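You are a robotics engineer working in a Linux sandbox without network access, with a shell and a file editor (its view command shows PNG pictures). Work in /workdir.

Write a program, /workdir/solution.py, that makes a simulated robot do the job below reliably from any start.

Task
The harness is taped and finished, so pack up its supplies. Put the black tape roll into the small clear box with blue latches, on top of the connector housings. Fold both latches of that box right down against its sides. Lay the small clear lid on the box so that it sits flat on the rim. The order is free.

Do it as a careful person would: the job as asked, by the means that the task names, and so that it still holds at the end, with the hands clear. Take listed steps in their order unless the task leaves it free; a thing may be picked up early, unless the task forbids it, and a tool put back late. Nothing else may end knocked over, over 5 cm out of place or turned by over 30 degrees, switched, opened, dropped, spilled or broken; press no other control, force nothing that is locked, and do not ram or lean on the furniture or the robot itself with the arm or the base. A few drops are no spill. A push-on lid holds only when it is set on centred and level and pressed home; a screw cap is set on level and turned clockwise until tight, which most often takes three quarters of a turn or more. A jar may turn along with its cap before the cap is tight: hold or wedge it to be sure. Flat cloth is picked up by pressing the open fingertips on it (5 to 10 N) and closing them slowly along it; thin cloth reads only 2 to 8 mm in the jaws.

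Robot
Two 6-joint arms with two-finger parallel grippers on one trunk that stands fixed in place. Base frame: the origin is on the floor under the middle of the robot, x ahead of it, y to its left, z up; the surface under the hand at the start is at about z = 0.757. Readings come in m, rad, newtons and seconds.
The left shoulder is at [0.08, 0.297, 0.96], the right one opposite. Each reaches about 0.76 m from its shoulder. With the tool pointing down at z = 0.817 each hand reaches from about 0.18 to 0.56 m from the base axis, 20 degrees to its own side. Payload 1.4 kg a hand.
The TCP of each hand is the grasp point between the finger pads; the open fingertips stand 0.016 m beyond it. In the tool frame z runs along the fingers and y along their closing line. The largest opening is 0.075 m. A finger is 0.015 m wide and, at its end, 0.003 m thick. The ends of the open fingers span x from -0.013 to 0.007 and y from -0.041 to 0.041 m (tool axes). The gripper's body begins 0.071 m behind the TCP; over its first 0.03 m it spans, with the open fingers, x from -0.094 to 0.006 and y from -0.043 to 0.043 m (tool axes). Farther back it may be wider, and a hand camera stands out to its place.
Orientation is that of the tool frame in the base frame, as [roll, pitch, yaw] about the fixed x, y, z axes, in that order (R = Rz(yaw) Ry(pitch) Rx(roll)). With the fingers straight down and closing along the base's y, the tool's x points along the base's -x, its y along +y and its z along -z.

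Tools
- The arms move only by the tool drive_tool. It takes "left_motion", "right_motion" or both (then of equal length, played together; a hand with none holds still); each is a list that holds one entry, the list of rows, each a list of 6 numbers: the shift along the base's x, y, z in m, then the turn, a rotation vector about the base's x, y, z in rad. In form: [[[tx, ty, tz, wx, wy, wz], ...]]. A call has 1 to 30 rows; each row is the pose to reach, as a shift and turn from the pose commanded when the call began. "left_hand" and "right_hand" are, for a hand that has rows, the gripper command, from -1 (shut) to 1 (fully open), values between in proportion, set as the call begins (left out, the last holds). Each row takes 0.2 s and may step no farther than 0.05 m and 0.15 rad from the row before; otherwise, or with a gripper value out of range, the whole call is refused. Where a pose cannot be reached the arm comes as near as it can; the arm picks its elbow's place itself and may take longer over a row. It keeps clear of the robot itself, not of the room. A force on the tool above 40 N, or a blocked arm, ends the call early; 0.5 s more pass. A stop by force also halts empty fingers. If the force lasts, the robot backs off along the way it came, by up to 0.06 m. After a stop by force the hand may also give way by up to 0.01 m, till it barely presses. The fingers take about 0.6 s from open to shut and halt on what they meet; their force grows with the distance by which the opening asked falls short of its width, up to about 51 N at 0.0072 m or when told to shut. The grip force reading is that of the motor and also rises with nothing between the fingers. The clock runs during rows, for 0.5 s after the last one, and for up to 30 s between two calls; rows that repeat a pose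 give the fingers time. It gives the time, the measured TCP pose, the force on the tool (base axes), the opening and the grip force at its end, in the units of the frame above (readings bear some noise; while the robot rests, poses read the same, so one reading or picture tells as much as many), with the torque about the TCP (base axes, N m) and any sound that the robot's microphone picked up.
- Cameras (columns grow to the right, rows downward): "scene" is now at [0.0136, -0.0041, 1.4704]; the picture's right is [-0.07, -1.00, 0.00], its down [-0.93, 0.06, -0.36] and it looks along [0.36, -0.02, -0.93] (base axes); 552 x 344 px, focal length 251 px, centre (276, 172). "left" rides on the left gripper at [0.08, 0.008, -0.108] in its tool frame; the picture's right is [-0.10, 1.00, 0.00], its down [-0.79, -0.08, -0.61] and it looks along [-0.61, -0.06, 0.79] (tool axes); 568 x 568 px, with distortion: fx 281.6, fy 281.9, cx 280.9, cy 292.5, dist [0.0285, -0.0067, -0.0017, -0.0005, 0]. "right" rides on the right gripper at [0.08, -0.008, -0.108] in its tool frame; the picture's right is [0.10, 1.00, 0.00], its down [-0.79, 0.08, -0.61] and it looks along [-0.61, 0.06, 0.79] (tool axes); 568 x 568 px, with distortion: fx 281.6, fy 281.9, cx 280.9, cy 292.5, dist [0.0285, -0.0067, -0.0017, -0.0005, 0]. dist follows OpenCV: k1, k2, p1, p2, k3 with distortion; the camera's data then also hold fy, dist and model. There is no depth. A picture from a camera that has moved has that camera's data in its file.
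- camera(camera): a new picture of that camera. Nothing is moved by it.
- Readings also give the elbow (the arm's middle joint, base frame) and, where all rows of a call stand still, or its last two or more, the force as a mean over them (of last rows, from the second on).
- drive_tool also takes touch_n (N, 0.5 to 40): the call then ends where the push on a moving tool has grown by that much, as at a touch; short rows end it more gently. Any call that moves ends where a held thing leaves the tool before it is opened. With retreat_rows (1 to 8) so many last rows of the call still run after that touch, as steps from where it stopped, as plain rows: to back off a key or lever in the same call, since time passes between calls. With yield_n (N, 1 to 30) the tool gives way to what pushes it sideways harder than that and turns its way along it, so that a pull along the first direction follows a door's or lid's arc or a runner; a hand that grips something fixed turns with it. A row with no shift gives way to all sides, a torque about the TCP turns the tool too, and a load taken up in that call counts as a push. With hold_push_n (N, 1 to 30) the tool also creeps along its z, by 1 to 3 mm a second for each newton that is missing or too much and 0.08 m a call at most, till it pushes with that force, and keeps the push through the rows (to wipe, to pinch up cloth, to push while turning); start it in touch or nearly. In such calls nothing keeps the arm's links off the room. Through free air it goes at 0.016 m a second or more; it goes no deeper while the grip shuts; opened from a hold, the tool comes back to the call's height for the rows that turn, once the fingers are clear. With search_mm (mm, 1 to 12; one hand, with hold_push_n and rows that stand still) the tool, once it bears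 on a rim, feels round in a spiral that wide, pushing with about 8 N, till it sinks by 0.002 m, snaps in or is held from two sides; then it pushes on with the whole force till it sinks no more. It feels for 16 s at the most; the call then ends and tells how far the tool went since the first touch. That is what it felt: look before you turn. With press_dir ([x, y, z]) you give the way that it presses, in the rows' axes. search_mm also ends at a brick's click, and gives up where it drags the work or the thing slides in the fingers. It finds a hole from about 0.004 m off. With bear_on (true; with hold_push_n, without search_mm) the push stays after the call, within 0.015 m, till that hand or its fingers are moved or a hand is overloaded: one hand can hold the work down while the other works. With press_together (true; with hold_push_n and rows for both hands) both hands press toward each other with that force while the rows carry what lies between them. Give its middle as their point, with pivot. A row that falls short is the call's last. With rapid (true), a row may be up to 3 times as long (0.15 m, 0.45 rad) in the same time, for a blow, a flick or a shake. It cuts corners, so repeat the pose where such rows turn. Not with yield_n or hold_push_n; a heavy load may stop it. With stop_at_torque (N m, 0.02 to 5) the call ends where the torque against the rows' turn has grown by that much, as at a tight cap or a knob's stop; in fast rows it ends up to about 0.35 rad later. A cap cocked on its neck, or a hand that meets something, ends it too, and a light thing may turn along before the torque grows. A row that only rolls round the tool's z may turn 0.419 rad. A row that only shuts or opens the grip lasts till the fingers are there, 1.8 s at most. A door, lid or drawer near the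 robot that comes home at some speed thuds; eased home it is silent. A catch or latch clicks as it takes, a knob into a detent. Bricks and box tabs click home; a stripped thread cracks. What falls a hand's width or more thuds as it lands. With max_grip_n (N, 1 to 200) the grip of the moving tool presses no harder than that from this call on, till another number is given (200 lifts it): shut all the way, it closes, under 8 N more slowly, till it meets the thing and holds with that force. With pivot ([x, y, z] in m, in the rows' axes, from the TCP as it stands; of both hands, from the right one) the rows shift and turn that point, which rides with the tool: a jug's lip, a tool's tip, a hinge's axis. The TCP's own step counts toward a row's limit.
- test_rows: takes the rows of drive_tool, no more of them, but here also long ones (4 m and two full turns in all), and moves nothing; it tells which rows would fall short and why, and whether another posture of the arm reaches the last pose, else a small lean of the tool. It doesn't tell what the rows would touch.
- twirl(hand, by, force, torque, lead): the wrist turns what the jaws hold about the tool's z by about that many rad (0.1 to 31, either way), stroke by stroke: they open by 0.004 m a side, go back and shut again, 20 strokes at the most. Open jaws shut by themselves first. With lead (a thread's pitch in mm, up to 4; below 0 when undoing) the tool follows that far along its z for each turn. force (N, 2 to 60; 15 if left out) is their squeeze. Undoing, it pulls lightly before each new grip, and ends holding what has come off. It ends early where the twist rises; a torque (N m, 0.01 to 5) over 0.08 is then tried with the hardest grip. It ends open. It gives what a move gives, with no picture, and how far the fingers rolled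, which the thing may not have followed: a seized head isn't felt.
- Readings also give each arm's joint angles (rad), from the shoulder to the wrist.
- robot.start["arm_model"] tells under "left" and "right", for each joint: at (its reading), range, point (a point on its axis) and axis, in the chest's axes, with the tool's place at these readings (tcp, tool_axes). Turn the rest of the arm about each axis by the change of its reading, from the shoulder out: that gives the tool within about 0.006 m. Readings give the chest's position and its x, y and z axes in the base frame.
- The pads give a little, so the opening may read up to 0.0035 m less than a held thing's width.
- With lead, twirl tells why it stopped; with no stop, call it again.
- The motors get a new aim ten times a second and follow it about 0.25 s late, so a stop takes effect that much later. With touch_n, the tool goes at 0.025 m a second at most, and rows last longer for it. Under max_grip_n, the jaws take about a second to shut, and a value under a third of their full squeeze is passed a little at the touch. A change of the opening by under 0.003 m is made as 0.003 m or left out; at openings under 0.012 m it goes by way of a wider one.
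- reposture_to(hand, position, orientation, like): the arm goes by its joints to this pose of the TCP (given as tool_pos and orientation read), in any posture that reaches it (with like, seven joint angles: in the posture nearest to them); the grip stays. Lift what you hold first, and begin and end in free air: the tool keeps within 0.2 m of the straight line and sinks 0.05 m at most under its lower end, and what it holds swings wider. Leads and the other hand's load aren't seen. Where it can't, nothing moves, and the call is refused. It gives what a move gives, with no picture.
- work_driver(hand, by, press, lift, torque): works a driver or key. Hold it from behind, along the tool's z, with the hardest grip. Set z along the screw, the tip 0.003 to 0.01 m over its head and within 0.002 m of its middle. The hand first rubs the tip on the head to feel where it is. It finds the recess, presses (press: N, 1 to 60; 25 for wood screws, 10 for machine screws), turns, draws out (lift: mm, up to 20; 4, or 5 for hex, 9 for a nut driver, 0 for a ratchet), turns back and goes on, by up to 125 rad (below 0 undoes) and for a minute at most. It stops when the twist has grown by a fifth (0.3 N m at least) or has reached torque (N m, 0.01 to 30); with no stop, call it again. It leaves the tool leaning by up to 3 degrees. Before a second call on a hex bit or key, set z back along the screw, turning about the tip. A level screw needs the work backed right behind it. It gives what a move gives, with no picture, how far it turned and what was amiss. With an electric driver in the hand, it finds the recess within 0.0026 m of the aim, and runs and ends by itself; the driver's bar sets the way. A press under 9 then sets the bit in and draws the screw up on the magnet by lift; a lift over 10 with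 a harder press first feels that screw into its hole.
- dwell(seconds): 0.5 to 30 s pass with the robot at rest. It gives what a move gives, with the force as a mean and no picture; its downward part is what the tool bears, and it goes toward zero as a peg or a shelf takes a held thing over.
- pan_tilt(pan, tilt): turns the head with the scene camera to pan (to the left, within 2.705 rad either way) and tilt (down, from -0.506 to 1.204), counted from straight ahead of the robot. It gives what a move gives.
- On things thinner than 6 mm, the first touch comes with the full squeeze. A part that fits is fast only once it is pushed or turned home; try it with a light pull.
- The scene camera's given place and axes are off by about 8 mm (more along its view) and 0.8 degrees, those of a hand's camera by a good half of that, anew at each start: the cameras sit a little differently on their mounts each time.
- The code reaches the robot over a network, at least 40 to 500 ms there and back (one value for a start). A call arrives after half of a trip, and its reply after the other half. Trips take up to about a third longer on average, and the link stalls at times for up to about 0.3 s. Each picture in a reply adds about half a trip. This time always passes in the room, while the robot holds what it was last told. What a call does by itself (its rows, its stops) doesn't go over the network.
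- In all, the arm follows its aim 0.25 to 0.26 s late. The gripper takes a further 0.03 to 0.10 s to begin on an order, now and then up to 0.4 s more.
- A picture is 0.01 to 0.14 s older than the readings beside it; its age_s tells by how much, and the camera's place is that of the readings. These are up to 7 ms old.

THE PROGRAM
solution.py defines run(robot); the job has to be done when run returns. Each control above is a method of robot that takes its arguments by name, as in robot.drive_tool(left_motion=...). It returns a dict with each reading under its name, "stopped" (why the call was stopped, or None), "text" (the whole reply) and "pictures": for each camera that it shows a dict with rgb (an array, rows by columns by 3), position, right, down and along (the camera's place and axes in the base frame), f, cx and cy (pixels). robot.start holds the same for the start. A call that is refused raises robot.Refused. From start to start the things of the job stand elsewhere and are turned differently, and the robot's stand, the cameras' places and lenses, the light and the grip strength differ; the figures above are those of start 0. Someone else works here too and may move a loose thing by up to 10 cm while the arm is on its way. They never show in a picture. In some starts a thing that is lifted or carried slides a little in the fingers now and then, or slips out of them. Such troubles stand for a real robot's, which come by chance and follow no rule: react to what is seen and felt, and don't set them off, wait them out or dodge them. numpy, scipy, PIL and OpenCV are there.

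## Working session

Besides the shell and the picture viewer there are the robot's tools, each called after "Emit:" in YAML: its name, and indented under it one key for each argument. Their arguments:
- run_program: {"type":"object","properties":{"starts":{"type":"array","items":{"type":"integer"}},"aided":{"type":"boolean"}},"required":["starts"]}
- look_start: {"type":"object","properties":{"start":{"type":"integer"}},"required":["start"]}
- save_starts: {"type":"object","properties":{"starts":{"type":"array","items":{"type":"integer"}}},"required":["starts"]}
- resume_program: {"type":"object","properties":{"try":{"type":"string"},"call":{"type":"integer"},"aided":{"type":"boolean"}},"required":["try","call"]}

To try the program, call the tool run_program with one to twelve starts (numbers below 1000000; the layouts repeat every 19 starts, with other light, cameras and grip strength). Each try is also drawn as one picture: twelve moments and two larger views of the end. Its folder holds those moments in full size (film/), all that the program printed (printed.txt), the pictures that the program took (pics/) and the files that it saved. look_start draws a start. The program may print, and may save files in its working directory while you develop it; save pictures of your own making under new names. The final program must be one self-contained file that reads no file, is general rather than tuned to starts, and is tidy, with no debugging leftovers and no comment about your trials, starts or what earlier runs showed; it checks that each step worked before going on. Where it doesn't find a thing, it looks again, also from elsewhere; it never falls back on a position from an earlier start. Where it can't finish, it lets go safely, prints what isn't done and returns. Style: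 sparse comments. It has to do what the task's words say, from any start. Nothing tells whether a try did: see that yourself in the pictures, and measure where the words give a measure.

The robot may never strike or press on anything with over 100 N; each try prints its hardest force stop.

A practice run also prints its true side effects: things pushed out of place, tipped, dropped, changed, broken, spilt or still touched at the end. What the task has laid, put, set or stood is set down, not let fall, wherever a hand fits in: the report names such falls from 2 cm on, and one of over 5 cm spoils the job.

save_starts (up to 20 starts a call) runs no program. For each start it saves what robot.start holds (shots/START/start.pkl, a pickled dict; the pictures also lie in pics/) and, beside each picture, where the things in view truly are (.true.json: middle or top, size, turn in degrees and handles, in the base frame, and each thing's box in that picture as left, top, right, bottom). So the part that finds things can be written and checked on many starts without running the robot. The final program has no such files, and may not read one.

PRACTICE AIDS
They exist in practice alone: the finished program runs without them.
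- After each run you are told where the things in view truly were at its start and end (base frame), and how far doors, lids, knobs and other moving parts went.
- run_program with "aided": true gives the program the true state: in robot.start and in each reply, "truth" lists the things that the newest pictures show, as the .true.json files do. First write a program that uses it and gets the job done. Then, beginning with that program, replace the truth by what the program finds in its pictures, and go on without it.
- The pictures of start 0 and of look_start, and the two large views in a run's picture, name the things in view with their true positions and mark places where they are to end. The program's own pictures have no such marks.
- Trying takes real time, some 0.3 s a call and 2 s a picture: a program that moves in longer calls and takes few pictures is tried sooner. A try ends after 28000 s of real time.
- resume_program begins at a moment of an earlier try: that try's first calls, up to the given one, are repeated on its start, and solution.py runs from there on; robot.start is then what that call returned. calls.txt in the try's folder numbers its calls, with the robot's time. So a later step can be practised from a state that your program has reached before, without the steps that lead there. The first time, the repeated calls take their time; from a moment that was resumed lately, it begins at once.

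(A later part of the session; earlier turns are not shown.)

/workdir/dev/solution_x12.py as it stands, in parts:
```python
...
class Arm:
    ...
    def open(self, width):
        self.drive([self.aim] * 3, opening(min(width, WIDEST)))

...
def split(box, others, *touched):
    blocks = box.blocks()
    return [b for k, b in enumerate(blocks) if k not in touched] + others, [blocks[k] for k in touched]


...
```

Emit:
resume_program:
  try: "054_start204"
  call: 169

```text
start 204: the program ran to its end; ended at 357 s after 0 calls; force stops 0; side effects: small box is still touched; picture: runs/055_start204/film.png
truly, at the start (base frame, m): left latch of the small parts box middle [0.621, 0.1, 0.828], turned to 180.0 degrees (shut 0.0, open 180.0); right latch of the small parts box middle [0.536, 0.007, 0.828], turned to 180.0 degrees (shut 0.0, open 180.0); insulating tape middle [0.673, -0.061, 0.776], turned 31.0 degrees; small parts box middle [0.578, 0.054, 0.792], turned -132.0 degrees; small box lid middle [0.369, -0.139, 0.775], turned 168.0 degrees; small box rim top [0.578, 0.054, 0.82], turned -132.0 degrees; connector housing middle [0.524, 0.062, 0.774], turned 156.0 degrees; connector housing middle [0.545, 0.084, 0.774], turned 135.0 degrees; connector housing middle [0.547, 0.041, 0.774], turned -34.0 degrees; connector housing middle [0.565, 0.107, 0.774], turned -131.0 degrees; connector housing middle [0.567, 0.064, 0.774], turned -113.0 degrees; connector housing middle [0.588, 0.086, 0.774], turned 116.0 degrees; connector housing middle [0.569, 0.021, 0.774], turned -23.0 degrees; connector housing middle [0.59, 0.043, 0.774], turned -132.0 degrees; 6-way harness connector middle [0.604, 0.193, 0.77], turned -133.0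 degrees; small black harness plug middle [0.584, 0.277, 0.768], turned 133.0 degrees
truly, at the end (base frame, m): left latch of the small parts box middle [0.63, 0.111, 0.811], turned to 72.4 degrees (shut 0.0, open 180.0); right latch of the small parts box middle [0.534, 0.005, 0.799], turned to -0.0 degrees (shut 0.0, open 180.0); insulating tape middle [0.673, -0.061, 0.776], turned 31.0 degrees; small parts box middle [0.577, 0.054, 0.792], turned -132.0 degrees; small box lid middle [0.369, -0.139, 0.775], turned 168.0 degrees; small box rim top [0.577, 0.053, 0.82], turned -132.0 degrees; connector housing middle [0.591, 0.001, 0.774], turned -155.0 degrees; connector housing middle [0.611, 0.023, 0.774], turned -63.0 degrees; connector housing middle [0.563, 0.026, 0.774], turned -16.0 degrees; connector housing middle [0.588, 0.043, 0.774], turned -132.0 degrees; connector housing middle [0.631, 0.046, 0.774], turned -18.0 degrees; connector housing middle [0.547, 0.043, 0.774], turned -34.0 degrees; connector housing middle [0.609, 0.066, 0.774], turned 26.0 degrees; grey lead middle [0.664, -0.091, 0.766]; connector housing middle [0.565, 0.064, 0.774], turned -113.0 degrees; connector housing middle [0.586, 0.087, 0.774], turned 116.0 degrees
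truly, parts that move: left latch of the small parts box turns from 0 (shut) to 180 (open) degrees: 180 at the start, 72.4 to 180 on the way, 72.4 at the end; right latch of the small parts box turns from 0 (shut) to 180 (open) degrees: 180 at the start, -0 to 180 on the way, -0 at the end
stopped None
time 356.9
left_tool_pos [0.1963, 0.4996, 0.9927]
left_orientation [-3.135, -0.007, -2.628]
left_force [4.3, 3.3, 3.0]
left_mean force [3.22, 2.66, 1.15]
left_moment [-0.03, -0.01, 0.07]
left_width 0.0
left_grasp_force 41.1
left_joint angles [-0.906, 0.045, 0.0, 1.73, 1.375, 1.567, -0.391]
left_elbow [0.0801, 0.3251, 1.2239]
right_tool_pos [0.6062, -0.0154, 0.8149]
right_orientation [3.042, 0.719, -2.349]
right_force [-1.6, 0.1, 1.3]
right_mean force [-0.15, -0.8, 1.19]
right_moment [-0.06, 0.15, 0.02]
right_width 0.0025
right_grasp_force 32.0
right_joint angles [0.41, 1.119, 0.0, 0.883, 0.487, 1.227, -0.304]
right_elbow [0.296, -0.1968, 1.0748]
left joints allow a turn about the tool's z of [1.745, -2.618]
time: 356.9
left_tool_pos: [0.1963, 0.4996, 0.9927]
left_orientation: [-3.135, -0.007, -2.628]
left_force: [4.3, 3.3, 3.0]
left_mean force: [3.22, 2.66, 1.15]
left_moment: [-0.03, -0.01, 0.07]
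left_width: 0.0
left_grasp_force: 41.1
left_joint angles: [-0.906, 0.045, 0.0, 1.73, 1.375, 1.567, -0.391]
left_elbow: [0.0801, 0.3251, 1.2239]
right_tool_pos: [0.6062, -0.0154, 0.8149]
right_orientation: [3.042, 0.719, -2.349]
right_force: [-1.6, 0.1, 1.3]
right_mean force: [-0.15, -0.8, 1.19]
right_moment: [-0.06, 0.15, 0.02]
right_width: 0.0025
right_grasp_force: 32.0
right_joint angles: [0.41, 1.119,
```

Emit:
resume_program:
  try: "054_start204"
  call: 170

```text
start 204: the program ran to its end; ended at 361 s after 0 calls; force stops 0; side effects: spare housing on the floor; small box was pushed out of place; spare housing was pushed out of place; small box is still touched; picture: runs/056_start204/film.png
truly, at the start (base frame, m): left latch of the small parts box middle [0.621, 0.1, 0.828], turned to 180.0 degrees (shut 0.0, open 180.0); right latch of the small parts box middle [0.536, 0.007, 0.828], turned to 180.0 degrees (shut 0.0, open 180.0); insulating tape middle [0.673, -0.061, 0.776], turned 31.0 degrees; small parts box middle [0.578, 0.054, 0.792], turned -132.0 degrees; small box lid middle [0.369, -0.139, 0.775], turned 168.0 degrees; small box rim top [0.578, 0.054, 0.82], turned -132.0 degrees; connector housing middle [0.524, 0.062, 0.774], turned 156.0 degrees; connector housing middle [0.545, 0.084, 0.774], turned 135.0 degrees; connector housing middle [0.547, 0.041, 0.774], turned -34.0 degrees; connector housing middle [0.565, 0.107, 0.774], turned -131.0 degrees; connector housing middle [0.567, 0.064, 0.774], turned -113.0 degrees; connector housing middle [0.588, 0.086, 0.774], turned 116.0 degrees; connector housing middle [0.569, 0.021, 0.774], turned -23.0 degrees; connector housing middle [0.59, 0.043, 0.774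], turned -132.0 degrees; 6-way harness connector middle [0.604, 0.193, 0.77], turned -133.0 degrees; small black harness plug middle [0.584, 0.277, 0.768], turned 133.0 degrees
truly, at the end (base frame, m): left latch of the small parts box middle [0.679, 0.142, 0.88], turned to 72.4 degrees (shut 0.0, open 180.0); right latch of the small parts box middle [0.586, 0.035, 0.857], turned to 0.0 degrees (shut 0.0, open 180.0); insulating tape middle [0.673, -0.061, 0.776], turned 31.0 degrees; small parts box middle [0.629, 0.083, 0.856], turned -131.0 degrees; small box lid middle [0.369, -0.139, 0.775], turned 168.0 degrees; small box rim top [0.626, 0.083, 0.883], turned -131.0 degrees; connector housing middle [0.636, 0.034, 0.842], turned 7.0 degrees; connector housing middle [0.658, 0.09, 0.84], turned -20.0 degrees; connector housing middle [0.574, 0.084, 0.831], turned -129.0 degrees; connector housing middle [0.589, 0.101, 0.833], turned -40.0 degrees; connector housing middle [0.561, 0.093, 0.847], turned -36.0 degrees; connector housing middle [0.59, 0.126, 0.863], turned -174.0 degrees; connector housing middle [0.573, 0.111, 0.846], turned -131.0 degrees; connector housing middle [0.597, 0.126, 0.841], turned 41.0 degrees; grey lead terminal nearer the olive bench middle [0.735, 0.019, 0.766], turned -4.0 degrees; grey lead middle [0.664, -0.091, 0.766]
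truly, parts that move: left latch of the small parts box turns from 0 (shut) to 180 (open) degrees: 180 at the start, 72.4 to 180 on the way, 72.4 at the end; right latch of the small parts box turns from 0 (shut) to 180 (open) degrees: 180 at the start, -0 to 180 on the way, 0 at the end
stopped None
time 360.7
left_tool_pos [0.1963, 0.4996, 0.9926]
left_orientation [-3.135, -0.009, -2.628]
left_force [2.8, 1.6, 2.0]
left_moment [0.04, 0.01, 0.0]
left_width 0.0
left_grasp_force 41.1
left_joint angles [-0.906, 0.045, 0.0, 1.73, 1.377, 1.567, -0.391]
left_elbow [0.08, 0.325, 1.2238]
right_tool_pos [0.6567, 0.0126, 0.8863]
right_orientation [3.131, 0.958, -2.283]
right_force [-10.6, -3.9, -0.9]
right_moment [-0.15, -0.08, -0.01]
right_width 0.0024
right_grasp_force 33.0
right_joint angles [0.408, 1.162, 0.0, 0.654, 0.421, 1.197, -0.272]
right_elbow [0.3008, -0.1959, 1.0651]
right joints allow a turn about the tool's z of [2.269, -1.745]
time: 360.7
left_tool_pos: [0.1963, 0.4996, 0.9926]
left_orientation: [-3.135, -0.009, -2.628]
left_force: [2.8, 1.6, 2.0]
left_moment: [0.04, 0.01, 0.0]
left_width: 0.0
left_grasp_force: 41.1
left_joint angles: [-0.906, 0.045, 0.0, 1.73, 1.377, 1.567, -0.391]
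left_elbow: [0.08, 0.325, 1.2238]
right_tool_pos: [0.6567, 0.0126, 0.8863]
right_orientation: [3.131, 0.958, -2.283]
right_force: [-10.6, -3.9, -0.9]
right_moment: [-0.15, -0.08, -0.01]
right_width: 0.0024
right_grasp_force: 33.0
right_joint angles: [0.408, 1.162, 0.0, 0.654, 0.421, 1.197, -0.272]
right_elbow: [0.3008, -0.1959, 1.0651]
r
```

```bash
cd /workdir && cat dev/x_common.py; sed -n 120,152p runs/054_start204/calls.txt
```

```text
# ---- dev helpers
import pickle, time, os
np.set_printoptions(precision=4, suppress=True, linewidth=170)
TRUTH = {}
_call = Rig.call
def _logged(self, control, **a):
    r = _call(self, control, **a)
    for t in r.get('truth', []) or []:
        TRUTH[t['name']] = t
    self.last = r
    self.lastF = {**getattr(self, 'lastF', {}), **{h: r[h + '_force'] for h in HANDS if h + '_force' in r}}
    self.ncalls = getattr(self, 'ncalls', 0) + 1
    if r.get('stopped'): print('   STOPPED', control, r['stopped'])
    for l in r.get('text', '').split('\n'):
        if l.strip() and not l.startswith(('left_', 'right_', 'time', 'chest', 'head pan', 'left joints allow', 'right joints allow')) and control != 'camera': print('   TEXT', self.ncalls, l[:260])
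    return r
Rig.call = _logged
def seed_truth(robot):
    for t in robot.start.get('truth', []) or []: TRUTH[t['name']] = t
def tr(*ns):
    return ' | '.join(k[:11] + ' ' + ' '.join(str(t[f]) for f in (('now',) if 'now' in t else ('centre', 'yaw', 'tilt', 'foot_top_z')) if f in t) for n in ns for k, t in TRUTH.items() if n in k)
def save_state(rig, name, **extra):
    pickle.dump(dict(arms=[(a.chain.error, a.aim, a.slack) for a in rig.arms], model=MODEL[0], truth=TRUTH, **extra), open(name, 'wb'))
MODEL = [None]
def load_state(robot, name):
    D = pickle.load(open(name, 'rb'))
    for k, v in D['model'].items(): robot.start.setdefault(k, v)
    rig = Rig(robot)
    for a, (e, aim, s) in zip(rig.arms, D['arms']): a.chain.error, a.aim, a.slack = np.r_[e, np.zeros(len(ERROR_MEAN) - len(e))], aim, s
    TRUTH.update(D['truth']); MODEL[0] = D['model']
    return rig, D
def _nm(c): return None if c is None else ('left' if c.points[0][1] > 0 else 'right')
def dump_views(views):
    return [dict(v.__dict__, chain=_nm(v.chain), cache={}, postures=[(_nm(c), q, w) for c, q, w in v.postures]) for v in views]
def undump_views(L, chains):
    out = []
    for d in L:
        v = View.__new__(View); v.load = (); v.__dict__.update(d); v.chain = chains.get(d['chain']); v.cache = {}
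        if 'postures' in d: v.postures = [(chains[c], q, w) for c, q, w in d['postures']]
        else: v.postures = [(c, v.q if c is v.chain else c.solve(np.array([0.2, 0.5 * sg, 1.0]), tool(0.5 * sg)), 0.075) for c, sg in zip(chains.values(), (1, -1))]
        out.append(v)
    return out
def resume(robot):
    """Job at the end of the saved survey of this start."""
    S = robot.__dict__.get('S', -1)
    if S < 0:
        T = {t['name']: t for t in robot.start['truth']}
        c = np.array(T['small parts box']['centre'])
        S = min(range(19), key=lambda s: np.linalg.norm(np.array(CENTRES[s]) - c[:2]))
    rig, D = load_state(robot, f'/workdir/cal/{S}.pkl')
    for a in rig.arms:
        if a.astray(): a.aim = a.read
    job = Job(robot); job.rig, job.arms, job.table = rig, rig.arms, D['table']
    job.views = undump_views(D['views'], {a.name: a.chain for a in rig.arms})[:-1]
    job.survey = lambda: setattr(job, 'surveyed', job.views) or job.views
    global LOG
    L, LOG = LOG, lambda *a: None
    job.observe(); LOG = L
    b = TRUTH['small parts box']; OFF[:] = job.box.centre - np.r_[b['centre'][:2], b['foot_top_z'][0]]
    TABLE0[0] = b['foot_top_z'][0]
    print('start', S)
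    return job
OFF = np.zeros(3)
QUIET = [False]
def true_folds(box):
    L = [TRUTH[n + ' latch of the small parts box'] for n in ('left', 'right')]
    if (np.array(L[0]['pivot']) - L[1]['pivot']) @ box.out(0) < 0: L = L[::-1]
    return np.array([180 - l['now'] for l in L])
def box_err(box):
    b = TRUTH['small parts box']
    return 'err %.0f %.0f %.1f' % (*(box.centre - OFF - b['centre'])[:2] * 1e3, np.degrees(wrap(box.yaw - np.radians(b['yaw']), np.pi)))
def rel(name):
    b, t = TRUTH['small parts box'], TRUTH[name]
    d = (np.array(t['centre']) - b['centre']) @ rot(np.radians(b['yaw']) * Z) * 1e3
    return '%s %.0f %.0f z %.0f yaw %.0f tilt %s' % (name[-4:], d[0], d[1], 1e3 * (t['centre'][2] - TABLE0[0]), wrap(t['yaw'] - b['yaw'], 180), t['tilt'])
TABLE0 = [0]
SEEN = []
def plain(o):
    return {k: bool(v) if k == 'box' else v for k, v in o.__dict__.items()}
def keep(label, view, job):
    import copy
    SEEN.append((label, dump_views([view])[0], copy.deepcopy({k: v for k, v in TRUTH.items() if 'housing' not in k}), {k: copy.deepcopy(plain(getattr(job, k))) for k in ('box', 'tape', 'lid') if getattr(job, k)}))
def LOG(label, job, a=None, b=None):
    if isinstance(a, View): keep(label, a, job)
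    t = TRUTH['small parts box']
    if label == 'observe':
        n = job.nobs = getattr(job, 'nobs', -1) + 1
        if not TABLE0[0] and b:
            OFF[:] = b.centre - np.r_[t['centre'][:2], t['foot_top_z'][0]]; TABLE0[0] = t['foot_top_z'][0]
        for v in a: keep('obs', v, job)
        if b: print('obs%d %d %s folds %.0f %.0f true %.0f %.0f agree %s box %.0f %.0f %.0f' % (n, len(a), box_err(b), *np.degrees(b.folded), *true_folds(b), b.agreement(a)[1].round(2), *np.array(t['centre'][:2]) * 1e3, t['yaw']))
        else: snapshot(job, 'obs%d' % n)
        return
    if label == 'observed':
        c = np.array(TRUTH['insulating tape']['centre']) + OFF; T = TRUTH['small box lid']; d = np.array(T['centre']) + OFF
        print('  tape', job.tape and '%s %.2f' % (((job.tape.top - c) * 1e3).round(), job.tape.agreement(a)), 'lid', job.lid and '%s %.1f %s' % (((job.lid.centre - d) * 1e3).round(), np.degrees(wrap(heading(job.lid.axes[:, 0]) - np.radians(T['yaw']), np.pi)), '%.2f %.2f' % (job.lid.nearby(a, 0.002, 0.01)[0], job.lid.contrast(a))), '| true', rel('insulating tape'), rel('small box lid'))
        snapshot(job, 'obs%d' % job.nobs)
        return
    if label == 'check':
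        print('chk %s folds %.0f %.0f true %.0f %.0f agree %s box %.0f %.0f %.0f' % (box_err(b), *np.degrees(b.folded), *true_folds(b), b.agreement([a], True)[1].round(2), *np.array(t['centre'][:2]) * 1e3, t['yaw']))
        return
    if label == 'tape':
        c = np.array(TRUTH['insulating tape']['centre']) + OFF
        print('tape', *[x and (((x.top - c) * 1e3).round(), round(float(x.agreement([a])), 3)) for x in (b, job.tape)], rel('insulating tape'))
        return
    if label == 'lid':
        T = TRUTH['small box lid']; c = np.array(T['centre']) + OFF
        print('lid', round(b[0], 2), *[x and (((x.centre - c) * 1e3).round(), round(float(np.degrees(wrap(x.yaw - np.radians(T['yaw']), np.pi / 2))), 1)) for x in (b[1], job.lid)])
        return
    if QUIET[0] and label.split()[0] in ('press', 'pinched', 'took', 'held', 'tilted'):
        print(label[6:] + ';' if label[1] == 'r' else '%s %s w %.1f;' % (label, a.name[0], a.width * 1e3), end=' '); return
    keep(label, a.look(True), job); t = TRUTH['small parts box']
    s = ''
    if b is not None:
        p, R = a.pose; d = (p + R @ TIP - job.box.hinge(b)) * 1e3
        s = 'tip %.0f %.0f folds %s' % (d @ job.box.out(b), d[2], true_folds(job.box).round())
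    elif label in ('grasped', 'lowered', 'over', 'hooked', 'drawn', 'home', 'released'):
        s = 'tipz %.1f ' % (1e3 * (a.tip[2] - job.table)) + rel('small box lid' if job.packed else 'insulating tape')
    print('%-8s %s %s w %.1f F %s | box %s %s tilt %s' % (label, a.name[0], s, a.width * 1e3, np.round(job.rig.lastF.get(a.name, 0)), t['centre'][:2], t['yaw'], t['tilt']))
def snapshot(job, name):
    d = {k: (type(v).__name__, plain(v)) if isinstance(v, (Box, Tape, Lid)) else v for k, v in job.__dict__.items() if k in ('box', 'home', 'tape', 'lid', 'table', 'packed', 'flat')}
    save_state(job.rig, name + '.pkl', job=d, off=OFF, table0=TABLE0[0], S=getattr(job, 'S', None), tester=job.tester and [c.cell_contents for c in job.tester.__closure__])
    if SEEN: pickle.dump(SEEN, open(name + '_seen.pkl', 'wb')); SEEN.clear()
    print('SNAPSHOT', name, 'after', job.rig.ncalls, 'calls')
def restore(robot, path):
    rig, D = load_state(robot, path)
    job = Job(robot); job.rig, job.arms = rig, rig.arms
    for k, v in D['job'].items():
        if isinstance(v, tuple):
            o = globals()[v[0]].__new__(globals()[v[0]]); o.__dict__.update(v[1]); v = o
        setattr(job, k, v)
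    if job.lid: job.lid = Lid(job.lid.centre, heading(job.lid.axes[:, 0]), job.box if job.lid.__dict__.get('box', job.lid.__dict__.get('on_box')) else None)
    job.tester = find_tester([], job.table, [slab(0)])
    for c, v in zip(job.tester.__closure__, D['tester']): c.cell_contents = v
    job.surveyed = [None]; job.nobs = 10
    OFF[:] = D['off']; TABLE0[0] = D['table0']
    return job
CENTRES = [[0.461, 0.145], [0.495, 0.202], [0.495, 0.106], [0.545, 0.105], [0.507, 0.088], [0.528, 0.022], [0.508, -0.075], [0.582, -0.033], [0.567, 0.039], [0.505, 0.004], [0.448, 0.125], [0.446, 0.063], [0.529, 0.042], [0.5, 0.105], [0.578, 0.053], [0.519, 0.046], [0.492, 0.118], [0.477, 0.028], [0.514, -0.105]]
120 264.8 s drive_tool
121 265.9 s drive_tool
122 266.9 s drive_tool
123 269.4 s drive_tool
124 269.7 s camera
125 271.4 s drive_tool
126 272.6 s drive_tool
127 272.9 s camera
128 279.6 s drive_tool
129 284.3 s drive_tool
130 286.3 s drive_tool
131 286.6 s camera
132 287.8 s drive_tool
133 289.6 s drive_tool
134 290.7 s drive_tool
135 291.6 s drive_tool
136 292.6 s drive_tool
137 295.5 s drive_tool
138 298.7 s drive_tool
139 302.9 s drive_tool
140 304.5 s drive_tool
141 304.8 s camera
142 306.3 s drive_tool
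143 307.9 s drive_tool
144 308.9 s drive_tool
145 309.9 s drive_tool
146 312.3 s drive_tool
147 317.9 s drive_tool
148 319.3 s drive_tool
149 320.9 s drive_tool
150 322.1 s drive_tool
151 322.4 s camera
152 326.3 s drive_tool
```

```bash
cd /workdir && cat > solution.py <<'EOF'
def run(robot):
    s = robot.start
    print([(k, s[k]) for k in ("stopped", "right_tool_pos", "right_force", "right_joint angles", "left_tool_pos", "left_force") if k in s])
    print([l for l in s["text"].split("\n") if not l.startswith(("left_", "right_", "chest", "head", "time"))])
EOF
```

```text
(no output)
```

Emit:
resume_program:
  try: "054_start204"
  call: 138

```text
start 204: the program ran to its end; ended at 299 s after 0 calls; force stops 0; side effects: small box is still touched; picture: runs/057_start204/film.png
truly, at the start (base frame, m): left latch of the small parts box middle [0.621, 0.1, 0.828], turned to 180.0 degrees (shut 0.0, open 180.0); right latch of the small parts box middle [0.536, 0.007, 0.828], turned to 180.0 degrees (shut 0.0, open 180.0); insulating tape middle [0.673, -0.061, 0.776], turned 31.0 degrees; small parts box middle [0.578, 0.054, 0.792], turned -132.0 degrees; small box lid middle [0.369, -0.139, 0.775], turned 168.0 degrees; small box rim top [0.578, 0.054, 0.82], turned -132.0 degrees; connector housing middle [0.524, 0.062, 0.774], turned 156.0 degrees; connector housing middle [0.545, 0.084, 0.774], turned 135.0 degrees; connector housing middle [0.547, 0.041, 0.774], turned -34.0 degrees; connector housing middle [0.565, 0.107, 0.774], turned -131.0 degrees; connector housing middle [0.567, 0.064, 0.774], turned -113.0 degrees; connector housing middle [0.588, 0.086, 0.774], turned 116.0 degrees; connector housing middle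 [0.569, 0.021, 0.774], turned -23.0 degrees; connector housing middle [0.59, 0.043, 0.774], turned -132.0 degrees; 6-way harness connector middle [0.604, 0.193, 0.77], turned -133.0 degrees; small black harness plug middle [0.584, 0.277, 0.768], turned 133.0 degrees
truly, at the end (base frame, m): left latch of the small parts box middle [0.619, 0.1, 0.828], turned to 180.0 degrees (shut 0.0, open 180.0); right latch of the small parts box middle [0.534, 0.004, 0.799], turned to -0.0 degrees (shut 0.0, open 180.0); insulating tape middle [0.673, -0.061, 0.776], turned 31.0 degrees; small parts box middle [0.577, 0.053, 0.792], turned -132.0 degrees; small box lid middle [0.369, -0.139, 0.775], turned 168.0 degrees; small box rim top [0.577, 0.053, 0.82], turned -132.0 degrees; connector housing middle [0.591, 0.0, 0.774], turned -154.0 degrees; connector housing middle [0.611, 0.023, 0.774], turned -63.0 degrees; connector housing middle [0.563, 0.025, 0.774], turned -15.0 degrees; connector housing middle [0.588, 0.043, 0.774], turned -132.0 degrees; connector housing middle [0.631, 0.046, 0.774], turned -17.0 degrees; connector housing middle [0.547, 0.042, 0.774], turned -33.0 degrees; connector housing middle [0.608, 0.066, 0.774], turned 27.0 degrees; grey lead middle [0.664, -0.091, 0.766]; connector housing middle [0.565, 0.063, 0.774], turned -112.0 degrees; connector housing middle [0.586, 0.086, 0.774], turned 117.0 degrees
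truly, parts that move: left latch of the small parts box turns from 0 (shut) to 180 (open) degrees: 180 at the start, 180 to 180 on the way, 180 at the end; right latch of the small parts box turns from 0 (shut) to 180 (open) degrees: 180 at the start, -0 to 180 on the way, -0 at the end
[('stopped', None), ('right_tool_pos', [0.6041, -0.0166, 0.8104]), ('right_force', [2.0, 1.0, 11.9]), ('right_joint angles', [0.412, 1.124, 0.0, 0.885, 0.496, 1.236, -0.314]), ('left_tool_pos', [0.199, 0.4998, 1.0011]), ('left_force', [2.2, 1.7, 1.9])]
["right joints allow a turn about the tool's z of: [2.443, -1.745]"]
```

Emit:
resume_program:
  try: "054_start204"
  call: 164

```text
start 204: the program ran to its end; ended at 343 s after 0 calls; force stops 0; side effects: small box is still touched; picture: runs/058_start204/film.png
truly, at the start (base frame, m): left latch of the small parts box middle [0.621, 0.1, 0.828], turned to 180.0 degrees (shut 0.0, open 180.0); right latch of the small parts box middle [0.536, 0.007, 0.828], turned to 180.0 degrees (shut 0.0, open 180.0); insulating tape middle [0.673, -0.061, 0.776], turned 31.0 degrees; small parts box middle [0.578, 0.054, 0.792], turned -132.0 degrees; small box lid middle [0.369, -0.139, 0.775], turned 168.0 degrees; small box rim top [0.578, 0.054, 0.82], turned -132.0 degrees; connector housing middle [0.524, 0.062, 0.774], turned 156.0 degrees; connector housing middle [0.545, 0.084, 0.774], turned 135.0 degrees; connector housing middle [0.547, 0.041, 0.774], turned -34.0 degrees; connector housing middle [0.565, 0.107, 0.774], turned -131.0 degrees; connector housing middle [0.567, 0.064, 0.774], turned -113.0 degrees; connector housing middle [0.588, 0.086, 0.774], turned 116.0 degrees; connector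 housing middle [0.569, 0.021, 0.774], turned -23.0 degrees; connector housing middle [0.59, 0.043, 0.774], turned -132.0 degrees; 6-way harness connector middle [0.604, 0.193, 0.77], turned -133.0 degrees; small black harness plug middle [0.584, 0.277, 0.768], turned 133.0 degrees
truly, at the end (base frame, m): left latch of the small parts box middle [0.631, 0.111, 0.81], turned to 72.4 degrees (shut 0.0, open 180.0); right latch of the small parts box middle [0.533, 0.006, 0.799], turned to -0.0 degrees (shut 0.0, open 180.0); insulating tape middle [0.673, -0.061, 0.776], turned 31.0 degrees; small parts box middle [0.578, 0.054, 0.792], turned -133.0 degrees; small box lid middle [0.369, -0.139, 0.775], turned 168.0 degrees; small box rim top [0.578, 0.054, 0.82], turned -133.0 degrees; connector housing middle [0.59, 0.001, 0.774], turned -155.0 degrees; connector housing middle [0.61, 0.023, 0.774], turned -64.0 degrees; connector housing middle [0.563, 0.027, 0.774], turned -16.0 degrees; connector housing middle [0.588, 0.044, 0.774], turned -133.0 degrees; connector housing middle [0.631, 0.046, 0.774], turned -18.0 degrees; 6-way harness connector middle [0.604, 0.193, 0.77], turned -133.0 degrees; connector housing middle [0.609, 0.066, 0.774], turned 26.0 degrees; connector housing middle [0.547, 0.044, 0.774], turned -34.0 degrees; grey lead middle [0.664, -0.091, 0.766]; connector housing middle [0.565, 0.064, 0.774], turned -113.0 degrees
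truly, parts that move: left latch of the small parts box turns from 0 (shut) to 180 (open) degrees: 180 at the start, 72.4 to 180 on the way, 72.4 at the end; right latch of the small parts box turns from 0 (shut) to 180 (open) degrees: 180 at the start, -0 to 180 on the way, -0 at the end
[('stopped', None), ('right_tool_pos', [0.6034, -0.0161, 0.8102]), ('right_force', [1.2, 0.4, 12.5]), ('right_joint angles', [0.412, 1.124, 0.0, 0.885, 0.496, 1.234, -0.305]), ('left_tool_pos', [0.6329, 0.1375, 0.8307]), ('left_force', [-9.0, -3.1, 10.6])]
["left joints allow a turn about the tool's z of: [1.745, -2.443]"]
```

Emit:
resume_program:
  try: "054_start204"
  call: 167

```text
start 204: the program ran to its end; ended at 351 s after 0 calls; force stops 0; side effects: small box is still touched; picture: runs/059_start204/film.png
truly, at the start (base frame, m): left latch of the small parts box middle [0.621, 0.1, 0.828], turned to 180.0 degrees (shut 0.0, open 180.0); right latch of the small parts box middle [0.536, 0.007, 0.828], turned to 180.0 degrees (shut 0.0, open 180.0); insulating tape middle [0.673, -0.061, 0.776], turned 31.0 degrees; small parts box middle [0.578, 0.054, 0.792], turned -132.0 degrees; small box lid middle [0.369, -0.139, 0.775], turned 168.0 degrees; small box rim top [0.578, 0.054, 0.82], turned -132.0 degrees; connector housing middle [0.524, 0.062, 0.774], turned 156.0 degrees; connector housing middle [0.545, 0.084, 0.774], turned 135.0 degrees; connector housing middle [0.547, 0.041, 0.774], turned -34.0 degrees; connector housing middle [0.565, 0.107, 0.774], turned -131.0 degrees; connector housing middle [0.567, 0.064, 0.774], turned -113.0 degrees; connector housing middle [0.588, 0.086, 0.774], turned 116.0 degrees; connector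 housing middle [0.569, 0.021, 0.774], turned -23.0 degrees; connector housing middle [0.59, 0.043, 0.774], turned -132.0 degrees; 6-way harness connector middle [0.604, 0.193, 0.77], turned -133.0 degrees; small black harness plug middle [0.584, 0.277, 0.768], turned 133.0 degrees
truly, at the end (base frame, m): left latch of the small parts box middle [0.63, 0.111, 0.811], turned to 72.4 degrees (shut 0.0, open 180.0); right latch of the small parts box middle [0.534, 0.005, 0.799], turned to -0.0 degrees (shut 0.0, open 180.0); insulating tape middle [0.673, -0.061, 0.776], turned 31.0 degrees; small parts box middle [0.577, 0.054, 0.792], turned -132.0 degrees; small box lid middle [0.369, -0.139, 0.775], turned 168.0 degrees; small box rim top [0.577, 0.053, 0.82], turned -132.0 degrees; connector housing middle [0.591, 0.001, 0.774], turned -154.0 degrees; connector housing middle [0.611, 0.023, 0.774], turned -63.0 degrees; connector housing middle [0.563, 0.026, 0.774], turned -16.0 degrees; connector housing middle [0.588, 0.043, 0.774], turned -132.0 degrees; connector housing middle [0.631, 0.046, 0.774], turned -18.0 degrees; connector housing middle [0.547, 0.043, 0.774], turned -34.0 degrees; connector housing middle [0.609, 0.066, 0.774], turned 26.0 degrees; grey lead middle [0.664, -0.091, 0.766]; connector housing middle [0.565, 0.064, 0.774], turned -113.0 degrees; connector housing middle [0.586, 0.087, 0.774], turned 116.0 degrees
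truly, parts that move: left latch of the small parts box turns from 0 (shut) to 180 (open) degrees: 180 at the start, 72.4 to 180 on the way, 72.4 at the end; right latch of the small parts box turns from 0 (shut) to 180 (open) degrees: 180 at the start, -0 to 180 on the way, -0 at the end
[('stopped', None), ('right_tool_pos', [0.6063, -0.0151, 0.815]), ('right_force', [0.5, 0.1, 1.6]), ('right_joint angles', [0.41, 1.119, 0.0, 0.883, 0.487, 1.227, -0.304]), ('left_tool_pos', [0.6504, 0.1364, 0.8996]), ('left_force', [3.9, -1.5, 2.5])]
["left joints allow a turn about the tool's z of: [1.745, -2.269]"]
```

Emit:
resume_program:
  try: "054_start204"
  call: 165

```text
start 204: the program ran to its end; ended at 346 s after 0 calls; force stops 0; side effects: small box is still touched; small box latch a is still touched; picture: runs/060_start204/film.png
truly, at the start (base frame, m): left latch of the small parts box middle [0.621, 0.1, 0.828], turned to 180.0 degrees (shut 0.0, open 180.0); right latch of the small parts box middle [0.536, 0.007, 0.828], turned to 180.0 degrees (shut 0.0, open 180.0); insulating tape middle [0.673, -0.061, 0.776], turned 31.0 degrees; small parts box middle [0.578, 0.054, 0.792], turned -132.0 degrees; small box lid middle [0.369, -0.139, 0.775], turned 168.0 degrees; small box rim top [0.578, 0.054, 0.82], turned -132.0 degrees; connector housing middle [0.524, 0.062, 0.774], turned 156.0 degrees; connector housing middle [0.545, 0.084, 0.774], turned 135.0 degrees; connector housing middle [0.547, 0.041, 0.774], turned -34.0 degrees; connector housing middle [0.565, 0.107, 0.774], turned -131.0 degrees; connector housing middle [0.567, 0.064, 0.774], turned -113.0 degrees; connector housing middle [0.588, 0.086, 0.774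], turned 116.0 degrees; connector housing middle [0.569, 0.021, 0.774], turned -23.0 degrees; connector housing middle [0.59, 0.043, 0.774], turned -132.0 degrees; 6-way harness connector middle [0.604, 0.193, 0.77], turned -133.0 degrees; small black harness plug middle [0.584, 0.277, 0.768], turned 133.0 degrees
truly, at the end (base frame, m): left latch of the small parts box middle [0.63, 0.112, 0.811], turned to 72.4 degrees (shut 0.0, open 180.0); right latch of the small parts box middle [0.534, 0.006, 0.799], turned to -0.0 degrees (shut 0.0, open 180.0); insulating tape middle [0.673, -0.061, 0.776], turned 31.0 degrees; small parts box middle [0.577, 0.054, 0.792], turned -132.0 degrees; small box lid middle [0.369, -0.139, 0.775], turned 168.0 degrees; small box rim top [0.577, 0.054, 0.82], turned -132.0 degrees; 6-way harness connector middle [0.604, 0.193, 0.77], turned -133.0 degrees; connector housing middle [0.59, 0.001, 0.774], turned -154.0 degrees; connector housing middle [0.61, 0.023, 0.774], turned -63.0 degrees; connector housing middle [0.563, 0.108, 0.774], turned -131.0 degrees; connector housing middle [0.586, 0.087, 0.774], turned 116.0 degrees; connector housing middle [0.563, 0.027, 0.774], turned -16.0 degrees; connector housing middle [0.588, 0.044, 0.774], turned -132.0 degrees; connector housing middle [0.631, 0.046, 0.774], turned -18.0 degrees; connector housing middle [0.609, 0.067, 0.774], turned 26.0 degrees; black-sleeved harness branch middle [0.606, 0.241, 0.767]
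truly, parts that move: left latch of the small parts box turns from 0 (shut) to 180 (open) degrees: 180 at the start, 72.4 to 180 on the way, 72.4 at the end; right latch of the small parts box turns from 0 (shut) to 180 (open) degrees: 180 at the start, -0 to 180 on the way, -0 at the end
[('stopped', None), ('right_tool_pos', [0.6062, -0.0149, 0.815]), ('right_force', [-0.3, -0.2, 1.7]), ('right_joint angles', [0.41, 1.119, 0.0, 0.883, 0.487, 1.227, -0.304]), ('left_tool_pos', [0.6056, 0.1494, 0.7856]), ('left_force', [-3.2, 3.7, 3.9])]
["left joints allow a turn about the tool's z of: [1.745, -2.443]"]
```

```bash
cd /workdir && python3 - <<'EOF'
import glob,re
import numpy as np
n=0
for f in sorted(glob.glob('runs/0[45]*/log.txt')):
    for l in open(f):
        s=re.findall(r'(\d+) a (-?\d+) o (-?\d+);',l)
        if s:
            n+=1
            s=np.array(s,int)
            slid=19*np.sin(np.radians(s[:,1]))-s[:,2]
            if slid.min()<-7.5 or s[:,1].max()>=165:
                m=re.search(r'true (\S+) (\S+)',l)
                print(f[5:19],' '.join('%d/%d/%d'%tuple(x) for x in s[-5:]), slid[-3:].round(), m and m.groups())
print(n)
EOF
```

```text
042_start10/lo 15/96/26 15/124/25 15/133/19 15/135/17 17/140/16 [-5. -4. -4.] ('142', '0')
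042_start11/lo 7/85/19 10/88/19 12/95/21 15/134/26 15/151/18 [ -2. -12.  -9.] ('0', '160')
042_start12/lo 17/112/22 17/116/20 20/120/19 22/123/18 25/152/18 [-3. -2. -9.] ('156', '0')
042_start12/lo 10/65/17 12/67/18 15/106/26 15/135/21 15/138/17 [-8. -8. -4.] ('180', '125')
042_start8/log 12/68/17 15/95/17 15/100/16 17/104/16 20/180/16 [  3.   2. -16.] ('180', '138')
043_start0/log 10/116/25 10/130/19 10/137/16 10/134/16 12/142/14 [-3. -2. -2.] ('149', '0')
043_start0/log 15/103/23 15/114/23 15/119/21 17/123/20 20/161/21 [ -4.  -4. -15.] ('180', '156')
043_start14/lo 10/96/21 10/98/20 12/101/20 15/104/19 17/159/19 [ -1.  -1. -12.] ('0', '150')
043_start14/lo 12/118/18 12/123/16 15/128/14 17/131/14 20/180/7 [ 1.  0. -7.] ('161', '180')
043_start15/lo 12/85/18 15/85/17 17/102/22 17/133/20 17/180/9 [-3. -6. -9.] ('161', '180')
048_start32/lo 5/55/21 7/54/22 10/55/22 12/86/28 12/180/34 [ -6.  -9. -34.] ('127', '0')
048_start32/lo 15/130/23 15/133/19 17/132/18 20/136/17 22/146/16 [-4. -4. -5.] ('180', '150')
050_start197/l 10/46/19 12/49/22 15/85/30 15/125/27 15/160/17 [-11. -11. -11.] ('180', '146')
053_start1005/ 2/63/17 5/73/20 5/77/21 7/117/24 7/157/15 [-2. -7. -8.] ('143', '0')
053_start1008/ 15/98/22 15/109/21 15/110/18 17/112/19 20/180/13 [ -0.  -1. -13.] ('171', '0')
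053_start1008/ 7/103/20 10/115/17 10/122/14 12/132/13 12/180/9 [ 2.  1. -9.] ('180', '160')
053_start1010/ 15/98/23 17/102/24 20/109/22 22/125/24 22/130/19 [-4. -8. -4.] ('126', '0')
053_start1020/ 10/62/20 12/62/21 15/90/27 15/118/26 15/138/19 [-8. -9. -6.] ('134', '0')
053_start193/l 12/115/23 12/123/20 12/124/19 15/129/18 17/180/17 [ -3.  -3. -17.] ('158', '0')
054_start200/l 2/66/19 5/68/20 7/97/25 7/123/24 7/146/18 [-6. -8. -7.] ('144', '0')
054_start202/l 10/106/23 10/113/21 12/119/19 15/124/18 17/149/18 [-2. -2. -8.] ('153', '0')
054_start202/l 7/90/21 7/92/20 10/92/19 12/95/20 15/180/24 [ -0.  -1. -24.] ('180', '157')
054_start204/l 7/58/21 10/60/22 12/64/24 15/104/32 15/180/19 [ -7. -14. -19.] ('108', '180')
054_start204/l 5/118/20 7/120/19 10/125/18 12/124/17 15/157/15 [-2. -1. -8.] ('135', '180')
054_start205/l 20/88/19 20/91/19 22/97/18 25/98/19 27/165/21 [  1.  -0. -16.] ('0', '157')
054_start208/l 7/100/21 7/107/20 7/112/19 10/115/18 12/144/19 [-1. -1. -8.] ('0', '152')
65
```

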